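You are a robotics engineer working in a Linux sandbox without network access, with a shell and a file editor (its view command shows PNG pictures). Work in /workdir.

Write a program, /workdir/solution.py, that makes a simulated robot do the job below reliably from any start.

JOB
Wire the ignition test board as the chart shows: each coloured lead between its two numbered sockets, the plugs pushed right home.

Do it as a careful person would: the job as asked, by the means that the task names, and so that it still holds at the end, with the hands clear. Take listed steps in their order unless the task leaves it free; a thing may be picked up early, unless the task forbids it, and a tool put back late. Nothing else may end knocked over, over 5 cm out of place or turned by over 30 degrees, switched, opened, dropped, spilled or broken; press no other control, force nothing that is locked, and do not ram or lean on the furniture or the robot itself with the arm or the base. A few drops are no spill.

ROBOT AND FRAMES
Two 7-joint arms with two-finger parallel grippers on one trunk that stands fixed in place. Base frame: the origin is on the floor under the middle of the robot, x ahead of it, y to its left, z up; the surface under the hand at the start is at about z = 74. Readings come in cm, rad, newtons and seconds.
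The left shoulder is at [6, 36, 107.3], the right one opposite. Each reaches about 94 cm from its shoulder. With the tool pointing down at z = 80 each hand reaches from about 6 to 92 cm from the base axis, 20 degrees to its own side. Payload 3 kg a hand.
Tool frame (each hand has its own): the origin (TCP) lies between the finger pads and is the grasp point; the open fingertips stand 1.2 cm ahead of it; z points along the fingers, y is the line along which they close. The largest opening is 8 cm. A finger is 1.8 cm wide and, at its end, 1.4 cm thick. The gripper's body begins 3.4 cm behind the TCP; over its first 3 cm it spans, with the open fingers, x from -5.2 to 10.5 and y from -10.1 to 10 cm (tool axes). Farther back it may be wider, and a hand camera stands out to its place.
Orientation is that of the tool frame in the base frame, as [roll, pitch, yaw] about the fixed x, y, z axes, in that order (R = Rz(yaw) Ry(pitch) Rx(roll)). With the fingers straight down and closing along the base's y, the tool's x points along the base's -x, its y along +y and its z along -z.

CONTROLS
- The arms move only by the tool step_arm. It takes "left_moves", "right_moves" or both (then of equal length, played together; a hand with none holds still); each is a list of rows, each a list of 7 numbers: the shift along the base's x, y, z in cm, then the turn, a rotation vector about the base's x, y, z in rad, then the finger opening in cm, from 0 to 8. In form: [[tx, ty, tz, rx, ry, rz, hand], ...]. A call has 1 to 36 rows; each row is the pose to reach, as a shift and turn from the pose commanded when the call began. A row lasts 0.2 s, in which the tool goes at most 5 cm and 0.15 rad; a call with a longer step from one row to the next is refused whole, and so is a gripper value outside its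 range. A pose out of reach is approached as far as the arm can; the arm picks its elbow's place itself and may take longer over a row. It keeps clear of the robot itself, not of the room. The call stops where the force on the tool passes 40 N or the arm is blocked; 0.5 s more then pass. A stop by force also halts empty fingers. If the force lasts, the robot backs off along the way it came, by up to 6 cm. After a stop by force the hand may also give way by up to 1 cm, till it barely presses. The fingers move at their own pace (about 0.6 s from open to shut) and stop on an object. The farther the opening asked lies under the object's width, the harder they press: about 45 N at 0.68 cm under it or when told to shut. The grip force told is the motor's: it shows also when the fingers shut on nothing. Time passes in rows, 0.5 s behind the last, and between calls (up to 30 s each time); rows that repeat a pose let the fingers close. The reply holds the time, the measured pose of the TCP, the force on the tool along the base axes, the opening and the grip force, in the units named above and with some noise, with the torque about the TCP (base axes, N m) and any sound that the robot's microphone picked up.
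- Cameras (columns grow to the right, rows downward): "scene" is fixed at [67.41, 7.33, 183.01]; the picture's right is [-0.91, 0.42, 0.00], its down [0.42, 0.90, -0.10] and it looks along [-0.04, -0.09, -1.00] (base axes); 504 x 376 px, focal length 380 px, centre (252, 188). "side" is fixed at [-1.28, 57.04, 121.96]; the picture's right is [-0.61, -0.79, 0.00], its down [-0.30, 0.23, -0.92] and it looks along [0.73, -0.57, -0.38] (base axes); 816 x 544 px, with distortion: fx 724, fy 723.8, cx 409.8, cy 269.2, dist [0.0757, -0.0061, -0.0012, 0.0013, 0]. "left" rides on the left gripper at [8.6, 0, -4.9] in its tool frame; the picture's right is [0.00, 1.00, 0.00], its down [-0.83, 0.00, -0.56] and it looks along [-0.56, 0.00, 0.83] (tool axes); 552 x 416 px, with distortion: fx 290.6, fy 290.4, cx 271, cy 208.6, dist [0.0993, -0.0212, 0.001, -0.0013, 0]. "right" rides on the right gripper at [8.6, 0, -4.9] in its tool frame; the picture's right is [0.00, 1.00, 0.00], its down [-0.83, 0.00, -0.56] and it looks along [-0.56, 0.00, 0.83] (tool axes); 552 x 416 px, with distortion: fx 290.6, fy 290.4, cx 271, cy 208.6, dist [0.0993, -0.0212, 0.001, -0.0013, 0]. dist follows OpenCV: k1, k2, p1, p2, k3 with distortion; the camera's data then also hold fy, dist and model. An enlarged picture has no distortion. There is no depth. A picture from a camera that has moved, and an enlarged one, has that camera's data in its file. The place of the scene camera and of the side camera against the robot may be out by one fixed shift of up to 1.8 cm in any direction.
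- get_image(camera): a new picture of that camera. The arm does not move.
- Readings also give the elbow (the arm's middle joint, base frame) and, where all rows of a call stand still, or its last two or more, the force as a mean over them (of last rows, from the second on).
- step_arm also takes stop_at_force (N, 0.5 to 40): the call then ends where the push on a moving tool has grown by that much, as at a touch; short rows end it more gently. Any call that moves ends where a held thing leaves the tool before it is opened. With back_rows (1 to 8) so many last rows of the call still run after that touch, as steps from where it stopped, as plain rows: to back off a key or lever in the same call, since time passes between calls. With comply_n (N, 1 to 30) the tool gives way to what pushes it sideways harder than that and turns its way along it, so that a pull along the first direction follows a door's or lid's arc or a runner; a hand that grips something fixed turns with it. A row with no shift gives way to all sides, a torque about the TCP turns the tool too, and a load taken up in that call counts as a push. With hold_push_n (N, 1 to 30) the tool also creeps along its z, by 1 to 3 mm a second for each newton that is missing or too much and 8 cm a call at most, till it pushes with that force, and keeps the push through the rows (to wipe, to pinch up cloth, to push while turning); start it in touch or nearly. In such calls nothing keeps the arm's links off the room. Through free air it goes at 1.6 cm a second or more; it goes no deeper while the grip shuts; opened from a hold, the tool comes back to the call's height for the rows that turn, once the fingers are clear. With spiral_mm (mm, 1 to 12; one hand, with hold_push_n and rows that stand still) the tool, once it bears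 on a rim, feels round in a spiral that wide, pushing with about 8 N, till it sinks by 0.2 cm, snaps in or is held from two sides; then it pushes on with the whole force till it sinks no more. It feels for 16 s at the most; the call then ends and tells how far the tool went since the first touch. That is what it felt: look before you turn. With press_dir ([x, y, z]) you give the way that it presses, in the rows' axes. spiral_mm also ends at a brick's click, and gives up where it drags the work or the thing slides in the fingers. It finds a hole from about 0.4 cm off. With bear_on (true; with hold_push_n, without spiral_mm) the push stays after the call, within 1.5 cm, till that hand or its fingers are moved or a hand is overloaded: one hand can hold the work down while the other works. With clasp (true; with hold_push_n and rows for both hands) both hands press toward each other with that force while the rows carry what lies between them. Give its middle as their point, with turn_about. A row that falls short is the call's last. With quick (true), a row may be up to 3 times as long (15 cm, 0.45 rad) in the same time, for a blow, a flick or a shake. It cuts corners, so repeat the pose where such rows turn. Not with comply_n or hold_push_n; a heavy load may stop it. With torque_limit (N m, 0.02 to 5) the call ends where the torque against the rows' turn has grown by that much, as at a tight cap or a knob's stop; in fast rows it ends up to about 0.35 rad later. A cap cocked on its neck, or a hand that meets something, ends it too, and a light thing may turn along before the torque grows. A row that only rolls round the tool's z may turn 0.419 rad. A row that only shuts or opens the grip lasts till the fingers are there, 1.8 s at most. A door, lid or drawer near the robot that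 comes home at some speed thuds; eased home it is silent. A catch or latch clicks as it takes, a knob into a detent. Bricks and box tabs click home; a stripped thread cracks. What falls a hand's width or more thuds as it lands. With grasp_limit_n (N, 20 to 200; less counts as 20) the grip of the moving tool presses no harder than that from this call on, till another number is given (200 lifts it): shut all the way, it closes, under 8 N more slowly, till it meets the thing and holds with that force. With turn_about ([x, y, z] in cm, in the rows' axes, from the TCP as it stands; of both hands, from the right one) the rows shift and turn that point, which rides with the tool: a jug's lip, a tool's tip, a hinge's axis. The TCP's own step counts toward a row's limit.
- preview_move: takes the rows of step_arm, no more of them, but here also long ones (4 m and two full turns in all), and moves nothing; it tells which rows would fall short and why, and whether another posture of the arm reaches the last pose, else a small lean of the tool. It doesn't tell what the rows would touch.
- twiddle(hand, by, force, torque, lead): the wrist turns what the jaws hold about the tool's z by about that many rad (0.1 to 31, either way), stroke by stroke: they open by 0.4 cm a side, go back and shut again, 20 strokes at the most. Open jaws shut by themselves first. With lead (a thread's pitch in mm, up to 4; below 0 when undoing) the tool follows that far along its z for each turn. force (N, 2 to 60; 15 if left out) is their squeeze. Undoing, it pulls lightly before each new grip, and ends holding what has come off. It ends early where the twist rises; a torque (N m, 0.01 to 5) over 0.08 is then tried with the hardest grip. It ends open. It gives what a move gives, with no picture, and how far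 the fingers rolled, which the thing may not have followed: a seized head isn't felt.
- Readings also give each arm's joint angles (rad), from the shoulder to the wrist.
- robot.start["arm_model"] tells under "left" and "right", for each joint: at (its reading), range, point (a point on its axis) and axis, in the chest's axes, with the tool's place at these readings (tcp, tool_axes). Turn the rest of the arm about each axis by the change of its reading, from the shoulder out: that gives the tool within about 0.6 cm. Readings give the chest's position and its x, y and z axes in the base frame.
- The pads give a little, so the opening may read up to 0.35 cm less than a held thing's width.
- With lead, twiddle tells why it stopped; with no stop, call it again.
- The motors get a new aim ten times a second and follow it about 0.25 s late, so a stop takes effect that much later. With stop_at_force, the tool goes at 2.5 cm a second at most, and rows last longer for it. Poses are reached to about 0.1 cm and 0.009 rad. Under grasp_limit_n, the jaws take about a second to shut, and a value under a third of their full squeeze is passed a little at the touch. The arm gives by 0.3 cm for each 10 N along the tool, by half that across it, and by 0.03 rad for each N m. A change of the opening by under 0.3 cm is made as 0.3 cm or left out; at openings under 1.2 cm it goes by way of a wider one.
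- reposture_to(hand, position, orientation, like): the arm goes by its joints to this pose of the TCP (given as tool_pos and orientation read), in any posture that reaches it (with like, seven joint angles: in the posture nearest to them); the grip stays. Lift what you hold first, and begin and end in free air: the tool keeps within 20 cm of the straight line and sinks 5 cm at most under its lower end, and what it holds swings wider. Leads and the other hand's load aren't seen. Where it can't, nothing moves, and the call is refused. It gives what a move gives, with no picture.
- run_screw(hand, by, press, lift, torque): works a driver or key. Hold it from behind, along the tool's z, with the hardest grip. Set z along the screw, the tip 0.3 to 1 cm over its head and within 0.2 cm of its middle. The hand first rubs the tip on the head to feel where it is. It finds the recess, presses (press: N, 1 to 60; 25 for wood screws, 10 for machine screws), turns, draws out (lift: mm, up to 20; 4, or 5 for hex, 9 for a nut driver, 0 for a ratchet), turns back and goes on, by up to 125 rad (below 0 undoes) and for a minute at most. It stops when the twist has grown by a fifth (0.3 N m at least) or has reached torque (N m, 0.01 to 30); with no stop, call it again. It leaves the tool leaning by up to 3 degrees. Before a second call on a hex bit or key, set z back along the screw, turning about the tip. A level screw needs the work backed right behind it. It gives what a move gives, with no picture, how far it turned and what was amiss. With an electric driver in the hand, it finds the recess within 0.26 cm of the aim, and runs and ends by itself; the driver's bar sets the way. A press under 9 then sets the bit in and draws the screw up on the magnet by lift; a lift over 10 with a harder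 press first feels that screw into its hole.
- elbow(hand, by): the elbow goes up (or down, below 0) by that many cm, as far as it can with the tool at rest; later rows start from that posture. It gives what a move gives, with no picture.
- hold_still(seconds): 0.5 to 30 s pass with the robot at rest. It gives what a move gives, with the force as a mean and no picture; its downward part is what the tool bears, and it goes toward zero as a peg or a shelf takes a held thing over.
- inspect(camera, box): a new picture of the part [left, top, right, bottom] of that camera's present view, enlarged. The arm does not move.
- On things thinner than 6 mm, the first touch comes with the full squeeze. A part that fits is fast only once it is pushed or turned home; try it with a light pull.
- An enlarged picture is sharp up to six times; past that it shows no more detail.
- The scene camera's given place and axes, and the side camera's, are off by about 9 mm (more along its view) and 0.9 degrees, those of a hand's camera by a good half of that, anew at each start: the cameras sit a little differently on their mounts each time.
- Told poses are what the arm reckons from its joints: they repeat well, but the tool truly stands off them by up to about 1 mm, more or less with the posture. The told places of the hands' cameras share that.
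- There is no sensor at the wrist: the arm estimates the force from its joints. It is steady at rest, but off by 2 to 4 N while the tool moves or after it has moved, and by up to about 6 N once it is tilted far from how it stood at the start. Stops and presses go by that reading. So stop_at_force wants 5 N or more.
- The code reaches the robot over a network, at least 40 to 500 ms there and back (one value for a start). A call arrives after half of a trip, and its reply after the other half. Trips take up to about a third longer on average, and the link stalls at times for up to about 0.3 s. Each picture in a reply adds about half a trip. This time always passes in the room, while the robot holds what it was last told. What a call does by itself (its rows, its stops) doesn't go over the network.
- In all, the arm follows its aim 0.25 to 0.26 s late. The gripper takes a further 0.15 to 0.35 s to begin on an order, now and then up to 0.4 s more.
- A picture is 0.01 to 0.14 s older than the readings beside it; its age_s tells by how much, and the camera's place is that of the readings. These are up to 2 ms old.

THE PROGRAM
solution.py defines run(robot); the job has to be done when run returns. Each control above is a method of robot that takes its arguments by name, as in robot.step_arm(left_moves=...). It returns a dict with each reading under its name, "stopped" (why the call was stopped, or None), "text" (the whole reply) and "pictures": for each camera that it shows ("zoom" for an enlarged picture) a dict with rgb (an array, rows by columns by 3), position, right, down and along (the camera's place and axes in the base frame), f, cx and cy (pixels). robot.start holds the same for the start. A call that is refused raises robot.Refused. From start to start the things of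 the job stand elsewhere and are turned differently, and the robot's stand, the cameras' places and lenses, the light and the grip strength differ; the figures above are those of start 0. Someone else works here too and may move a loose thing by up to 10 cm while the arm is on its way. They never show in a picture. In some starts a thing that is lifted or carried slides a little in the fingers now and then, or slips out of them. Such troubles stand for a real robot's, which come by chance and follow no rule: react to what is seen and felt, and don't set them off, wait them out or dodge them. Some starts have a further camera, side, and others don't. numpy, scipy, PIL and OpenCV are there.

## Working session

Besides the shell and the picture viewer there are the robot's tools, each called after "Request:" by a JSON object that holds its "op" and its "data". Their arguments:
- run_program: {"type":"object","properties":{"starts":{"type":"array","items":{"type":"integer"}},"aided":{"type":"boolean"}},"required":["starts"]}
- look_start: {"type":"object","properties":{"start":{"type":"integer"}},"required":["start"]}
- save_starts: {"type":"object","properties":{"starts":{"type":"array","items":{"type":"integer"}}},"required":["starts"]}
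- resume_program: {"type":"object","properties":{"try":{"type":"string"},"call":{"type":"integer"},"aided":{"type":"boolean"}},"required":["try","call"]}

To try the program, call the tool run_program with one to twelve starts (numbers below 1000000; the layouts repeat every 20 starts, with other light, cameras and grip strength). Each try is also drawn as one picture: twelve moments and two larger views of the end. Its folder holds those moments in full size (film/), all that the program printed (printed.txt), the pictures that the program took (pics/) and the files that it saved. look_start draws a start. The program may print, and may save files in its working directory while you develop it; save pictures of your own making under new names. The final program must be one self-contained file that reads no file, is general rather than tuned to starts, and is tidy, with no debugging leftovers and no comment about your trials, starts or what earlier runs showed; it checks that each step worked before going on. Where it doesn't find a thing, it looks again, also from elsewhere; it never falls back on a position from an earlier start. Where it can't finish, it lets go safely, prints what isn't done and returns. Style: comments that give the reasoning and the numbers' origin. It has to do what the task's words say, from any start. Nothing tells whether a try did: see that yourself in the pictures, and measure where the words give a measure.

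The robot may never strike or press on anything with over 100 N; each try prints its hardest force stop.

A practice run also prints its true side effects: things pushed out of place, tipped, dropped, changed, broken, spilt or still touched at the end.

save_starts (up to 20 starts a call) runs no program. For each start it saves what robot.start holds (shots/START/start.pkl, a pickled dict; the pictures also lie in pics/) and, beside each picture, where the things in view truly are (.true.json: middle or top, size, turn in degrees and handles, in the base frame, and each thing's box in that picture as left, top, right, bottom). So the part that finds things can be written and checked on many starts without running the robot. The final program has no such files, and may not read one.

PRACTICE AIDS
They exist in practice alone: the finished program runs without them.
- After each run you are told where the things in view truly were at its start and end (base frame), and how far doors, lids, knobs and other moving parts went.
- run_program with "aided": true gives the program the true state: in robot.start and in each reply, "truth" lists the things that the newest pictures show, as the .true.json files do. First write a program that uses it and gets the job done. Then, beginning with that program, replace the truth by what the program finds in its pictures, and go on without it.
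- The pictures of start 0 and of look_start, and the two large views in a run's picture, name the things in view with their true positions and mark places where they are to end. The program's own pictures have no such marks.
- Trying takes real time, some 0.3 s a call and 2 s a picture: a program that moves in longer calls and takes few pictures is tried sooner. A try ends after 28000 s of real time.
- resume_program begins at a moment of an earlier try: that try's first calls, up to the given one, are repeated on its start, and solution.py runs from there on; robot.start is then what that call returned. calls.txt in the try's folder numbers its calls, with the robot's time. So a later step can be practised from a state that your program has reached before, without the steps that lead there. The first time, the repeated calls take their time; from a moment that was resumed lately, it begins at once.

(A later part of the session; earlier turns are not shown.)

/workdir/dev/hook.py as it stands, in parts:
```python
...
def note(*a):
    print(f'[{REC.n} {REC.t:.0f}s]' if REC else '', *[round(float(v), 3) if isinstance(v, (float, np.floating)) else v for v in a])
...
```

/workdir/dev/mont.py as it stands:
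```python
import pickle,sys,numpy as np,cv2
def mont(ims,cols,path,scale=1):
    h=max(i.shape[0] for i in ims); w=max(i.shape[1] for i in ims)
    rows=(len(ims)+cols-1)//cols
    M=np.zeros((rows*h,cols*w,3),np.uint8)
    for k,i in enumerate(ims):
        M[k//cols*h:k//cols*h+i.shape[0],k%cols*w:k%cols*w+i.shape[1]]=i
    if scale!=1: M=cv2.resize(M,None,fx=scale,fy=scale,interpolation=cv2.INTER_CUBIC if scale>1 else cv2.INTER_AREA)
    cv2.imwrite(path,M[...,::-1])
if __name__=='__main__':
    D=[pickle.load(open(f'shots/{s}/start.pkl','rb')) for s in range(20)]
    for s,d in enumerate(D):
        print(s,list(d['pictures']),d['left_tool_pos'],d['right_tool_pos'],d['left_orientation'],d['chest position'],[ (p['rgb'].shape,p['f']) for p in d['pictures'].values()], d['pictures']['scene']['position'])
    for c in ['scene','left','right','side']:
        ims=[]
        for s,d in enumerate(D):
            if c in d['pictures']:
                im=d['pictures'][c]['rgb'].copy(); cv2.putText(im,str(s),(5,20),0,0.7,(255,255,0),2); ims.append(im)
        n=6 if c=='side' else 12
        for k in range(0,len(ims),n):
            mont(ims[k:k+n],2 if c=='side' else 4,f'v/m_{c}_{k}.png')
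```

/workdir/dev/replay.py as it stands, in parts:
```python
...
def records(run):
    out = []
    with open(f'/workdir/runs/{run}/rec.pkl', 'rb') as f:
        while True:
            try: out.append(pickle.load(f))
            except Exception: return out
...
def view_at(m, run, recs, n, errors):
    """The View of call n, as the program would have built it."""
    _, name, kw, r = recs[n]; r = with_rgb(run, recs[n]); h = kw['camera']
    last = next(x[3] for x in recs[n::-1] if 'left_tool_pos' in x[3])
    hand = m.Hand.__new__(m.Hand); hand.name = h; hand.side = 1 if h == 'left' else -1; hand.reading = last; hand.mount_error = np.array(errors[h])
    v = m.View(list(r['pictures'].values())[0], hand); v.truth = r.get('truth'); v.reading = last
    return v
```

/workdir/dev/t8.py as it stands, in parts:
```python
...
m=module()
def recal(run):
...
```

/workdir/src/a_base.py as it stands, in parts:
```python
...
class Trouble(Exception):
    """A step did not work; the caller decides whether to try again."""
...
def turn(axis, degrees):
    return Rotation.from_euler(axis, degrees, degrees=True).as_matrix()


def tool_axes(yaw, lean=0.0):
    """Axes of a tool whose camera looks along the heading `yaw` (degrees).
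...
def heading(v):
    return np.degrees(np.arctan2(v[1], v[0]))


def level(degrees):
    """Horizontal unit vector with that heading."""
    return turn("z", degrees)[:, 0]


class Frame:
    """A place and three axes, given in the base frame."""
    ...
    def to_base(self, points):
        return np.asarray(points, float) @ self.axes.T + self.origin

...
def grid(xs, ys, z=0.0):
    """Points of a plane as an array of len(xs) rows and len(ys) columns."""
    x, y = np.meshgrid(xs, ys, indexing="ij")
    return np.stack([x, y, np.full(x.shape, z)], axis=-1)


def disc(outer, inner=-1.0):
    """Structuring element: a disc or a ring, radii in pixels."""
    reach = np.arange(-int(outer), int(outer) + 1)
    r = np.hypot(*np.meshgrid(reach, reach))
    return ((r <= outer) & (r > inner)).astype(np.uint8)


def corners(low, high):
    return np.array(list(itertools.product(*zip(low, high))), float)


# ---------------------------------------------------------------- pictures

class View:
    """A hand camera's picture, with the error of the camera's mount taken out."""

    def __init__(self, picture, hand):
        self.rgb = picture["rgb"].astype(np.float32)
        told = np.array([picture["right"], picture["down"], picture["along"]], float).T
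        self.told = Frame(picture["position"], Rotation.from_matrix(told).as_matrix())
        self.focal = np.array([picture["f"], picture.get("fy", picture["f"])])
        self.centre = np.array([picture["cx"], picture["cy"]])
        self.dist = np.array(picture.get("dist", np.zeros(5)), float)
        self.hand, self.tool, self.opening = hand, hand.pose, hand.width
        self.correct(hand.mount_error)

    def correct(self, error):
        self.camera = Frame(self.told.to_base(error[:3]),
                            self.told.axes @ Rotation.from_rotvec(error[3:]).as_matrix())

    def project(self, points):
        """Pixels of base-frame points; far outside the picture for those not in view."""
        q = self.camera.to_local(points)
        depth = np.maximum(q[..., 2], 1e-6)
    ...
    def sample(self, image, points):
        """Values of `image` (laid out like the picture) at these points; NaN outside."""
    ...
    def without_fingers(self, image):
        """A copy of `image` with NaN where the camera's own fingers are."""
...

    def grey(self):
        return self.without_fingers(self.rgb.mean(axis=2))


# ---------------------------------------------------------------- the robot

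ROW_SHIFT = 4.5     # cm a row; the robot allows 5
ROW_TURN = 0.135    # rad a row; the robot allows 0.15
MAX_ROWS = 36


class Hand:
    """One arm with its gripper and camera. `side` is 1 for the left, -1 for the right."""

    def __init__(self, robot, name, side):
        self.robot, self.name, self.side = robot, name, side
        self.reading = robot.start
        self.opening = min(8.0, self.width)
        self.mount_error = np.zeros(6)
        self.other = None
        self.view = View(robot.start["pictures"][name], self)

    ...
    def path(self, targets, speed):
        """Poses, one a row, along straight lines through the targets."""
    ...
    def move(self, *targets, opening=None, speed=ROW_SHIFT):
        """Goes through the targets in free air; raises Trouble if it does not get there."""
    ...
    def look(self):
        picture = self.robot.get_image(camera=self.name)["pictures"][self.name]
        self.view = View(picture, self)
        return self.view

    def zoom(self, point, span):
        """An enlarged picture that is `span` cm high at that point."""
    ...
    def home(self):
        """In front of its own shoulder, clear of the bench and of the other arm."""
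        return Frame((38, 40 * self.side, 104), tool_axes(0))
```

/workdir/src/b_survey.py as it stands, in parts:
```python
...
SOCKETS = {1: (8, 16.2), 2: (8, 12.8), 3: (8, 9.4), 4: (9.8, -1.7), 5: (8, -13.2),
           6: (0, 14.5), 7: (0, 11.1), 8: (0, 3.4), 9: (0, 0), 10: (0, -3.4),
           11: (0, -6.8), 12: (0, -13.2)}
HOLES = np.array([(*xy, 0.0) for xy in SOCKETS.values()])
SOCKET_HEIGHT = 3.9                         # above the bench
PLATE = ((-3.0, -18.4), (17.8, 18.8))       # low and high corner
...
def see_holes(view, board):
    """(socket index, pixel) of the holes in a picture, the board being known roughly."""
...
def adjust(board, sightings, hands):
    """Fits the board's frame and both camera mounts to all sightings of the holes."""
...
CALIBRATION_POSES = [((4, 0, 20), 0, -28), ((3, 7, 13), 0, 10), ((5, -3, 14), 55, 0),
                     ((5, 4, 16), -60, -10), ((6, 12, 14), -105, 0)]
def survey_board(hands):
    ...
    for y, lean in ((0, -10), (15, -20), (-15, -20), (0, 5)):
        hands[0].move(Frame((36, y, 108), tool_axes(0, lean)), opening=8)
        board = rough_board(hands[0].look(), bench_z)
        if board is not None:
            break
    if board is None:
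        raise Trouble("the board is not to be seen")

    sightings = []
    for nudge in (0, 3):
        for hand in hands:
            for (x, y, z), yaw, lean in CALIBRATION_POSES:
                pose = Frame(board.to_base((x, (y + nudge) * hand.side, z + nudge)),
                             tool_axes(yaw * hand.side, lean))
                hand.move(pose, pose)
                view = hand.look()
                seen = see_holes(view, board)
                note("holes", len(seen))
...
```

```bash
cd /workdir && python3 - <<'EOF'
s=open('src/a_base.py').read()
s=s.replace('''def corners(low, high):
    return np.array(list(itertools.product(*zip(low, high))), float)
''','''def corners(low, high):
    return np.array(list(itertools.product(*zip(low, high))), float)


def wrap(degrees, middle=0.0):
    """The same angle within half a turn of `middle`."""
    return (degrees - middle + 180) % 360 - 180 + middle


def ramp(value, low, high):
    return np.clip((value - low) / (high - low), 0, 1)


def climb(score, start, steps, rounds, reach=2):
    """Best parameters near `start` and their score, by a grid that halves each round.

    `score` rates many parameter rows at once.
    """
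    best, steps = np.array(start, float), np.array(steps, float)
    for _ in range(rounds):
        offsets = np.array(list(itertools.product(range(-reach, reach + 1), repeat=len(best))))
        trials = best + offsets * steps
        values = score(trials)
        best, steps, reach = trials[values.argmax()], steps / 2, min(reach, 2)
    return best, values.max()
''')
s=s.replace('''        self.mount_error = np.zeros(6)
        self.other = None''','''        self.mount_error = np.zeros(6)
        self.cream = np.full(3, 200.0)  # how its camera sees the socket blocks
        self.other = None''')
s=s.replace('''    def grey(self):
        return self.without_fingers(self.rgb.mean(axis=2))
''','''    def grey(self):
        return self.without_fingers(self.rgb.mean(axis=2))

    def tint(self, colour):
        """How much each pixel looks like a lead of that colour, from 0 to 1."""
        hues, light = hue_maps(self.rgb / self.hand.cream)
        if colour in hues:
            return hues[colour]
        # White and black count against the wood near by, so shadows do not matter.
        wood = 1.001 - np.max(list(hues.values()), axis=0)
        light -= cv2.blur(light * wood, (121, 121)) / cv2.blur(wood, (121, 121))
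        plain = np.maximum(hues["plain"], ramp(abs(light), 0.5, 0.9)
                           - np.max([hues[name] for name in HUES], axis=0))
        return plain * (ramp(light, 0.1, 0.35) if colour == "white" else ramp(-light, 0.1, 0.4))
''')
s=s.replace('''class View:
''','''HUES = ("red", "blue", "yellow", "green")
COLOURS = HUES + ("white", "black")


def hue_maps(relative):
    """Likeness to each hue and to no hue at all, and the log brightness.

    Colours come relative to the cream of the socket blocks, which takes out the
    camera's cast. In log(R/G), log(G/B) the wood then lies at (0.17, 0.2), red at
    (0.9, 0), blue (-0.35, -0.6), yellow (0.1, 0.9), green (-0.7, 0.4), and white and
    black near (-0.04, -0.08). The limits lie about half way between.
    """
    logs = np.log(relative + 0.04).astype(np.float32)
    u, v = logs[..., 0] - logs[..., 1], logs[..., 1] - logs[..., 2]
    return {"red": ramp(u - abs(v), 0.2, 0.5),
            "blue": ramp(-v - 0.3 * u, 0.3, 0.5),
            "yellow": ramp(v - abs(u - 0.1), 0.28, 0.5),
            "green": ramp(v - 2 * u, 0.3, 0.7) * ramp(-u, 0.1, 0.25),
            "plain": 1 - ramp(np.hypot(u + 0.04, v + 0.08), 0.17, 0.29)}, logs.mean(axis=-1)


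class View:
''')
open('src/a_base.py','w').write(s)

s=open('src/b_survey.py').read()
s=s.replace("SOCKET_HEIGHT = 3.9  ","SOCKET_HEIGHT = 4.0  ")
i=s.index('    sightings = []\n')
s=s[:i]+'''    views = []
    for nudge in (0, 3):
        for hand in hands:
            for (x, y, z), yaw, lean in CALIBRATION_POSES:
                pose = Frame(board.to_base((x, (y + nudge) * hand.side, z + nudge)),
                             tool_axes(yaw * hand.side, lean))
                hand.move(pose, pose)
                views.append(hand.look())
            hand.move(hand.home())
        # A mount that is far out hides some holes at first; each fit brings more in.
        for _ in range(3):
            for view in views:
                view.correct(view.hand.mount_error)
            sightings = [(view, see_holes(view, board)) for view in views]
            sightings = [(view, seen) for view, seen in sightings if len(seen) >= 3]
            if sightings:
                board, error = adjust(board, sightings, hands)
        counts = [sum(len(seen) for view, seen in sightings if view.hand is hand)
                  for hand in hands]
        note("board", board.origin, heading(board.axes[:, 0]), counts, error, [hand.mount_error for hand in hands])
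        if min(counts) >= 30 and error < 0.8:  # pixels; the arm's own error makes up to 0.5
            for hand in hands:
                cream = np.vstack([view.sample(view.rgb, board.to_base(HOLES + (0.8, 0.8, 0)))
                                   for view in views if view.hand is hand])
                # The darker ones, since a camera may be at its limit on the brightest.
                hand.cream = np.nanpercentile(cream, 25, axis=0)
            return board
    raise Trouble("the board's sockets could not be made out")
'''
open('src/b_survey.py','w').write(s)
EOF
cat > src/c_chart.py <<'EOF'

# ---------------------------------------------------------------- the chart

# The chart's frame has the origin in the middle of its foot, x up the sheet and y to
# the left. Its diagram is a plan of the board with a dot for each socket. The sizes
# are measured in pictures.
CHART_SIZE = (30.0, 42.0)
CHART_LEAN = 18
DOTS = HOLES * (0.915, 1, 0) + (13.8, -0.37, 0)
AROUND = np.array([level(degrees) for degrees in range(0, 360, 45)])


def chart_frame(x, y, yaw, bench_z):
    return Frame((x, y, bench_z), turn("z", yaw) @ turn("y", CHART_LEAN - 90))


def dot_contrast(view, grey, places, axes):
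    """How much darker than the paper round them dots at these places are, from 0 to 1."""
    inside, ring = (view.sample(grey, places[..., None, :] + radius * AROUND[1::2] @ axes.T)
                    for radius in (0.27, 0.85))  # slantwise, where no line leaves a dot
    return np.nan_to_num(np.clip(1 - inside.mean(axis=-1) / ring.min(axis=-1), 0, 1))


def find_chart(view, board):
    """The chart's frame, from the pattern of its dots, or None."""
    grey = cv2.GaussianBlur(view.grey(), (0, 0), 1)
    bench_z = board.origin[2] - SOCKET_HEIGHT

    def score(trials):
        values = np.zeros(len(trials))
        for yaw in np.unique(trials[:, 2]):
            these = trials[:, 2] == yaw
            chart = chart_frame(0, 0, yaw, bench_z)
            places = chart.to_base(DOTS) + (trials[these] * (1, 1, 0))[:, None]
            values[these] = dot_contrast(view, grey, places, chart.axes).mean(axis=1)
        return values

    behind = board.to_base((22, 0, 0))  # the search covers 7 cm round this, and 10 degrees
    best, value = climb(score, (*behind[:2], 0), (0.35, 0.35, 0.5), 3, reach=20)
    note("chart", best - (*behind[:2], 0), value)
    return chart_frame(*best, bench_z) if value > 0.35 else None


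def line_colours(view, chart, dot_place):
    """How well each lead colour fits the line that leaves a dot of the diagram."""
    grey = view.grey()
    shift, _ = climb(lambda trials: dot_contrast(view, grey, chart.to_base(
        dot_place + trials @ np.eye(3)[:2]), chart.axes), (0, 0), (0.1, 0.1), 2, reach=4)
    middle = dot_place + (*shift, 0)
    paper = np.median(view.sample(view.rgb, chart.to_base(middle + 0.85 * AROUND[1::2])), axis=0)
    # A dot's radius is 0.5 cm and its number begins 0.95 cm off; a line is 0.36 cm wide.
    ways, across = AROUND[::2, None], np.roll(AROUND[::2], 1, axis=0)[:, None]
    cuts = np.stack([view.sample(view.rgb, chart.to_base(
        middle + ways * np.array([[0.7], [0.8]]) + across * offset)).mean(axis=1)
        for offset in np.arange(-8, 9) * 0.05], axis=1) / paper
    hues, light = hue_maps(cuts)
    core, left, right = light[:, 7:10].mean(axis=1), light[:, :7], light[:, 10:]
    outline = core - np.maximum(left.min(axis=1), right.min(axis=1))
    fits = {colour: hues[colour][:, 7:10].mean(axis=1) for colour in HUES}
    plain = 1 - np.max(list(fits.values()), axis=0)
    fits["white"] = plain * ramp(outline, 0.1, 0.4) * ramp(core, -0.6, -0.3)
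    fits["black"] = plain * ramp(-core, 0.5, 0.9)
    return np.nan_to_num([fits[colour].max() for colour in COLOURS])


def read_chart(hands, board):
    """The chart's frame, and the two sockets of each colour."""
    for hand, x, z, lean in ((hands[1], 5, 20, 38), (hands[0], 3, 22, 42), (hands[1], 7, 18, 45)):
        pose = Frame(board.to_base((x, 0, z)), tool_axes(0, lean))
        hand.move(pose, pose)
        chart = find_chart(hand.look(), board)
        fits = np.zeros((len(DOTS), len(COLOURS)))
        if chart is not None:
            for half in (DOTS[:, 1] > 1, DOTS[:, 1] <= 1):
                view = hand.zoom(chart.to_base((DOTS[half].min(0) + DOTS[half].max(0)) / 2), 17)
                fits[half] = [line_colours(view, chart, place) for place in DOTS[half]]
        hand.move(hand.home())
        # Each colour has two ends and each socket takes one.
        dots, ends = linear_sum_assignment(np.repeat(fits, 2, axis=1), maximize=True)
        note("fits", fits[dots, ends // 2].round(2), np.sort(fits, axis=1)[:, -2].round(2))
        if fits[dots, ends // 2].min() > 0.4:
            numbers = np.array(list(SOCKETS))
            return chart, {colour: [int(number) for number in numbers[ends // 2 == k]]
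                           for k, colour in enumerate(COLOURS)}
    raise Trouble("the chart could not be read")
EOF
cat > dev/t9.py <<'EOF'
import sys; sys.path.insert(0,'dev')
from t8 import *
from mont import mont
ims=[]
for run in sorted(os.listdir('runs')):
    if not run.startswith('010'): continue
    o,ax,err,cream=recal(run); board=m.Frame(o,ax); recs=records(run); ns=[r[0] for r in recs if r[1]=='get_image']
    v=view_at(m,run,recs,ns[-5],err); v.hand.cream=cream['right']; ch=m.find_chart(v,board)
    if ch is None: continue
    z=view_at(m,run,recs,ns[-5]+1,err)
    F=np.array([m.line_colours(z,ch,p) for p in m.DOTS]); print(run,o.round(1),round(m.heading(ax[:,0]),1),ch.origin-o,''.join(m.COLOURS[k][0].upper() if k!=5 else 'K' for k in F.argmax(1)),F.max(1).round(1),np.sort(F,1)[:,-2].max().round(2))
    s=''
    for n in (ns[-4],ns[-2]):
        v=view_at(m,run,recs,n,err); v.hand.cream=cream[v.hand.name]; h,l=m.hue_maps(v.rgb/v.hand.cream); wood=v.without_fingers(1-np.max(list(h.values()),axis=0))
        xs=np.arange(-12,45,.25); ys=np.arange(20,70,.25)*v.hand.side
        P=v.sample(wood,m.grid(xs+ch.origin[0]-22,ys+ch.origin[1],o[2]-4)); a=np.nanmean(P[:,20:100],axis=1)>.5; b=np.nanmean(P[60:160],axis=0)>.5
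        s+=f' wall {xs[a][-1]-22} side {ys[b][-1]}'
    print('     ',s)
    if len(ims)<3: ims.append(np.nan_to_num(z.sample(z.rgb,ch.to_base(m.grid(np.arange(26,10,-.06),np.arange(19,-17,-.06))))).astype(np.uint8))
mont(ims,3,'v/a.png')
EOF
python3 dev/t9.py 2>&1 | grep -v -i "Warn\|nanmean"
```

```text
chart [ 0.613  1.925 -0.75 ] 0.42
010_start200 [55.5 -4.7 78. ] -0.2 [22.612  1.843 -4.   ] RWKKYRYRBGKG [0.  0.  0.3 1.  1.  0.  1.  1.  1.  1.  1.  1. ] 0.0
       wall 11.0 side 50.75 wall 11.0 side -69.75
chart [-0.875 -0.35  -0.875] 0.458
010_start201 [31.9 -4.3 78. ] 4.9 [21.043  1.548 -4.   ] RRRKRWYRBGKG [0. 0. 0. 1. 0. 1. 1. 1. 1. 1. 1. 1.] 0.0
       wall 11.0 side 50.5 wall 11.25 side -69.75
chart [-0.963  0.     0.375] 0.492
010_start204 [52.  -9.4 78. ] 3.7 [20.991  1.426 -4.   ] RRWKRWYRKGWG [0.  0.  1.  0.5 0.  1.  1.  0.7 0.6 0.7 1.  1. ] 1.0
       wall 11.25 side 50.75 wall 11.25 side -69.75
chart [-0.263 -0.788 -0.75 ] 0.62
010_start205 [41.5  7.8 77.9] 0.2 [21.737 -0.725 -4.   ] RBWKRKYRBGWG [0.  1.  1.  1.  0.  0.  1.  1.  1.  0.7 1.  1. ] 1.0
       wall 11.25 side 50.75 wall 10.75 side -69.75
chart [-0.788  2.1    0.125] 0.449
010_start207 [31.8  5.2 78. ] -0.6 [21.211  1.871 -4.   ] RRRKWRYRBGKG [0.  0.  0.  1.  0.1 0.  1.  1.  1.  1.  1.  1. ] 0.14
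       wall 11.25 side 50.75 wall 11.5 side -69.75
chart [-1.225  1.662  0.   ] 0.466
010_start208 [ 32.3 -13.9  78. ] -1.5 [20.767  1.078 -4.   ] RRRKRRYRBGKG [0. 0. 0. 1. 0. 0. 1. 1. 1. 1. 1. 1.] 0.13
       wall 11.25 side 50.75 wall 11.0 side -69.75
chart [-0.525  0.35   0.75 ] 0.446
010_start210 [ 41.5 -12.3  78. ] -2.9 [21.448 -0.744 -4.   ] RRWKRWYRBGKG [0.  0.  1.  1.  0.  1.  1.  1.  1.  1.  1.  0.9] 0.52
       wall 11.25 side 50.75 wall 11.25 side -69.75
chart [-0.962  1.838  1.125] 0.491
010_start214 [32.1  0.1 78. ] -0.1 [21.037  1.794 -4.   ] RRRKWRYRKGKG [0.  0.  0.  1.  1.  0.  0.9 1.  0.6 1.  1.  0.8] 0.67
       wall 11.25 side 50.75 wall 11.0 side -69.75
chart [0.525 1.05  0.375] 0.486
010_start215 [ 35.5 -14.8  78.1] 1.8 [22.514  1.754 -4.   ] RKWRWWYRBGKG [0.  0.7 1.  0.  0.1 1.  1.  1.  1.  1.  1.  1. ] 0.26
       wall 11.0 side 50.75 wall 11.25 side -69.75
chart [-2.538 -0.962  1.25 ] 0.528
010_start217 [33.7 -7.3 78. ] 0.5 [19.462 -0.787 -4.   ] RKWKRWYRBGKG [0.  0.5 1.  1.  0.  1.  1.  0.7 1.  0.7 1.  1. ] 0.33
       wall 11.25 side 50.75 wall 11.0 side -69.75
chart [1.225 1.488 0.25 ] 0.482
010_start218 [44.9 -9.  78. ] -1.3 [23.219  0.979 -4.   ] RRWKRWYRBGKG [0.  0.  1.  1.  0.  1.  1.  0.6 0.6 0.9 0.5 1. ] 0.43
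       wall 11.0 side 50.75 wall 11.0 side -69.75
chart [-1.312  1.75  -0.75 ] 0.431
010_start219 [ 37.4 -13.8  78. ] -2.1 [20.673  0.946 -4.   ] RRWKRRYRBGKG [0.  0.  1.  1.  0.  0.  1.  1.  0.9 1.  0.1 1. ] 0.02
       wall 11.25 side 50.75 wall 11.25 side -69.75
```

View /workdir/v/a.png

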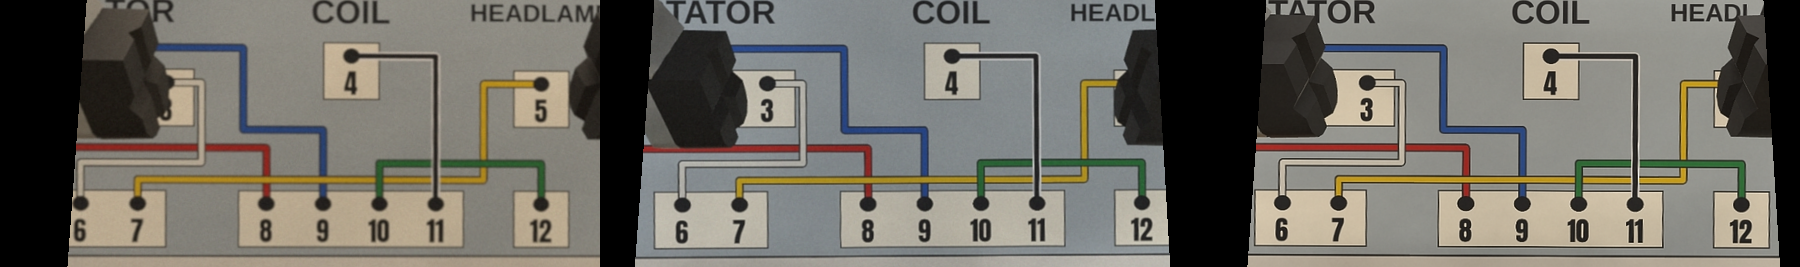

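```bash
cd /workdir && python3 - <<'EOF'
s=open('src/c_chart.py').read()
i=s.index('def line_colours'); j=s.index('def read_chart')
s=s[:i]+'''def line_colours(view, chart, dot_place):
    """How well each lead colour fits the line that leaves a dot of the diagram."""
    reach = np.arange(-1.2, 1.2, 0.04)
    patch = dot_place + grid(reach, reach)
    plan = np.nan_to_num(view.sample(view.grey(), chart.to_base(patch)), nan=255)
    round_dark = cv2.filter2D(plan, -1, disc(0.48 / 0.04).astype(np.float32))
    middle = patch.reshape(-1, 3)[round_dark.argmin()]
    paper = np.median(view.sample(view.rgb, chart.to_base(middle + 0.85 * AROUND[1::2])), axis=0)
    # Cuts across the four ways out, on both sides of the outline of the dot's box.
    # A dot's radius is 0.5 cm, and a line is 0.3 cm wide inside its casing.
    ways, across = AROUND[::2, None], np.roll(AROUND[::2], 1, axis=0)[:, None]
    cuts = np.stack([view.sample(view.rgb, chart.to_base(
        middle + ways * np.array([[0.65], [1.0]]) + across * offset))
        for offset in np.arange(-7, 8) * 0.05]) / paper
    hues, light = hue_maps(cuts)
    core = light[6:9].mean(axis=0)
    casing = np.maximum(light[:6].min(axis=0), light[9:].min(axis=0))
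    fits = {colour: hues[colour][6:9].mean(axis=0) for colour in HUES}
    plain = 1 - np.max(list(fits.values()), axis=0)
    fits["white"] = plain * ramp(core - casing, 0.05, 0.25) * ramp(core, -0.6, -0.3)
    fits["black"] = plain * ramp(-core, 0.4, 0.8)
    return np.nan_to_num([fits[colour].min(axis=1).max() for colour in COLOURS])


'''+s[j:]
s=s.replace('''CHART_LEAN = 18
''','''CHART_LEAN = 18
WALL_BEHIND_CHART = 11.2    # the chart stands against the wall
''')
open('src/c_chart.py','w').write(s)
EOF
python3 dev/t9.py 2>&1 | grep "^010"
```

```text
010_start200 [55.5 -4.7 78. ] -0.2 [22.612  1.843 -4.   ] RRRKYRYRBGKG [0. 0. 0. 1. 1. 0. 1. 1. 1. 1. 1. 1.] 0.0
010_start201 [31.9 -4.3 78. ] 4.9 [21.043  1.548 -4.   ] RWWKRWYRBGKG [0.  0.6 1.  1.  0.  1.  1.  1.  1.  1.  1.  1. ] 0.0
010_start204 [52.  -9.4 78. ] 3.7 [20.991  1.426 -4.   ] RKWKRWYRBGKG [0. 1. 1. 1. 0. 1. 1. 1. 1. 1. 1. 1.] 0.02
010_start205 [41.5  7.8 77.9] 0.2 [21.737 -0.725 -4.   ] RBWKRWYRBGKG [0. 1. 1. 1. 0. 1. 1. 1. 1. 1. 1. 1.] 0.13
010_start207 [31.8  5.2 78. ] -0.6 [21.211  1.871 -4.   ] RRWKRRYRBGKG [0. 0. 1. 1. 0. 0. 1. 1. 1. 1. 1. 1.] 0.01
010_start208 [ 32.3 -13.9  78. ] -1.5 [20.767  1.078 -4.   ] RRKKRRYRBGKG [0. 0. 0. 1. 0. 0. 1. 1. 1. 1. 1. 1.] 0.07
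010_start210 [ 41.5 -12.3  78. ] -2.9 [21.448 -0.744 -4.   ] RKWKRWYRBGKG [0. 1. 1. 1. 0. 1. 1. 1. 1. 1. 1. 1.] 0.01
010_start214 [32.1  0.1 78. ] -0.1 [21.037  1.794 -4.   ] RRKKYRYRBGKG [0.  0.  0.8 1.  1.  0.  1.  1.  1.  1.  1.  1. ] 1.0
010_start215 [ 35.5 -14.8  78.1] 1.8 [22.514  1.754 -4.   ] RRWKRWYRBGKG [0. 0. 1. 1. 0. 1. 1. 1. 1. 1. 1. 1.] 0.04
010_start217 [33.7 -7.3 78. ] 0.5 [19.462 -0.787 -4.   ] RRWKRWYRBGKR [0. 0. 1. 1. 0. 1. 1. 1. 1. 1. 1. 0.] 0.05
010_start218 [44.9 -9.  78. ] -1.3 [23.219  0.979 -4.   ] RKWKRRYRBGKG [0.  0.4 1.  1.  0.  0.  1.  1.  1.  1.  1.  1. ] 0.01
010_start219 [ 37.4 -13.8  78. ] -2.1 [20.673  0.946 -4.   ] RKWKRRYRBGKG [0. 1. 1. 1. 0. 0. 1. 1. 1. 1. 1. 1.] 0.0
```

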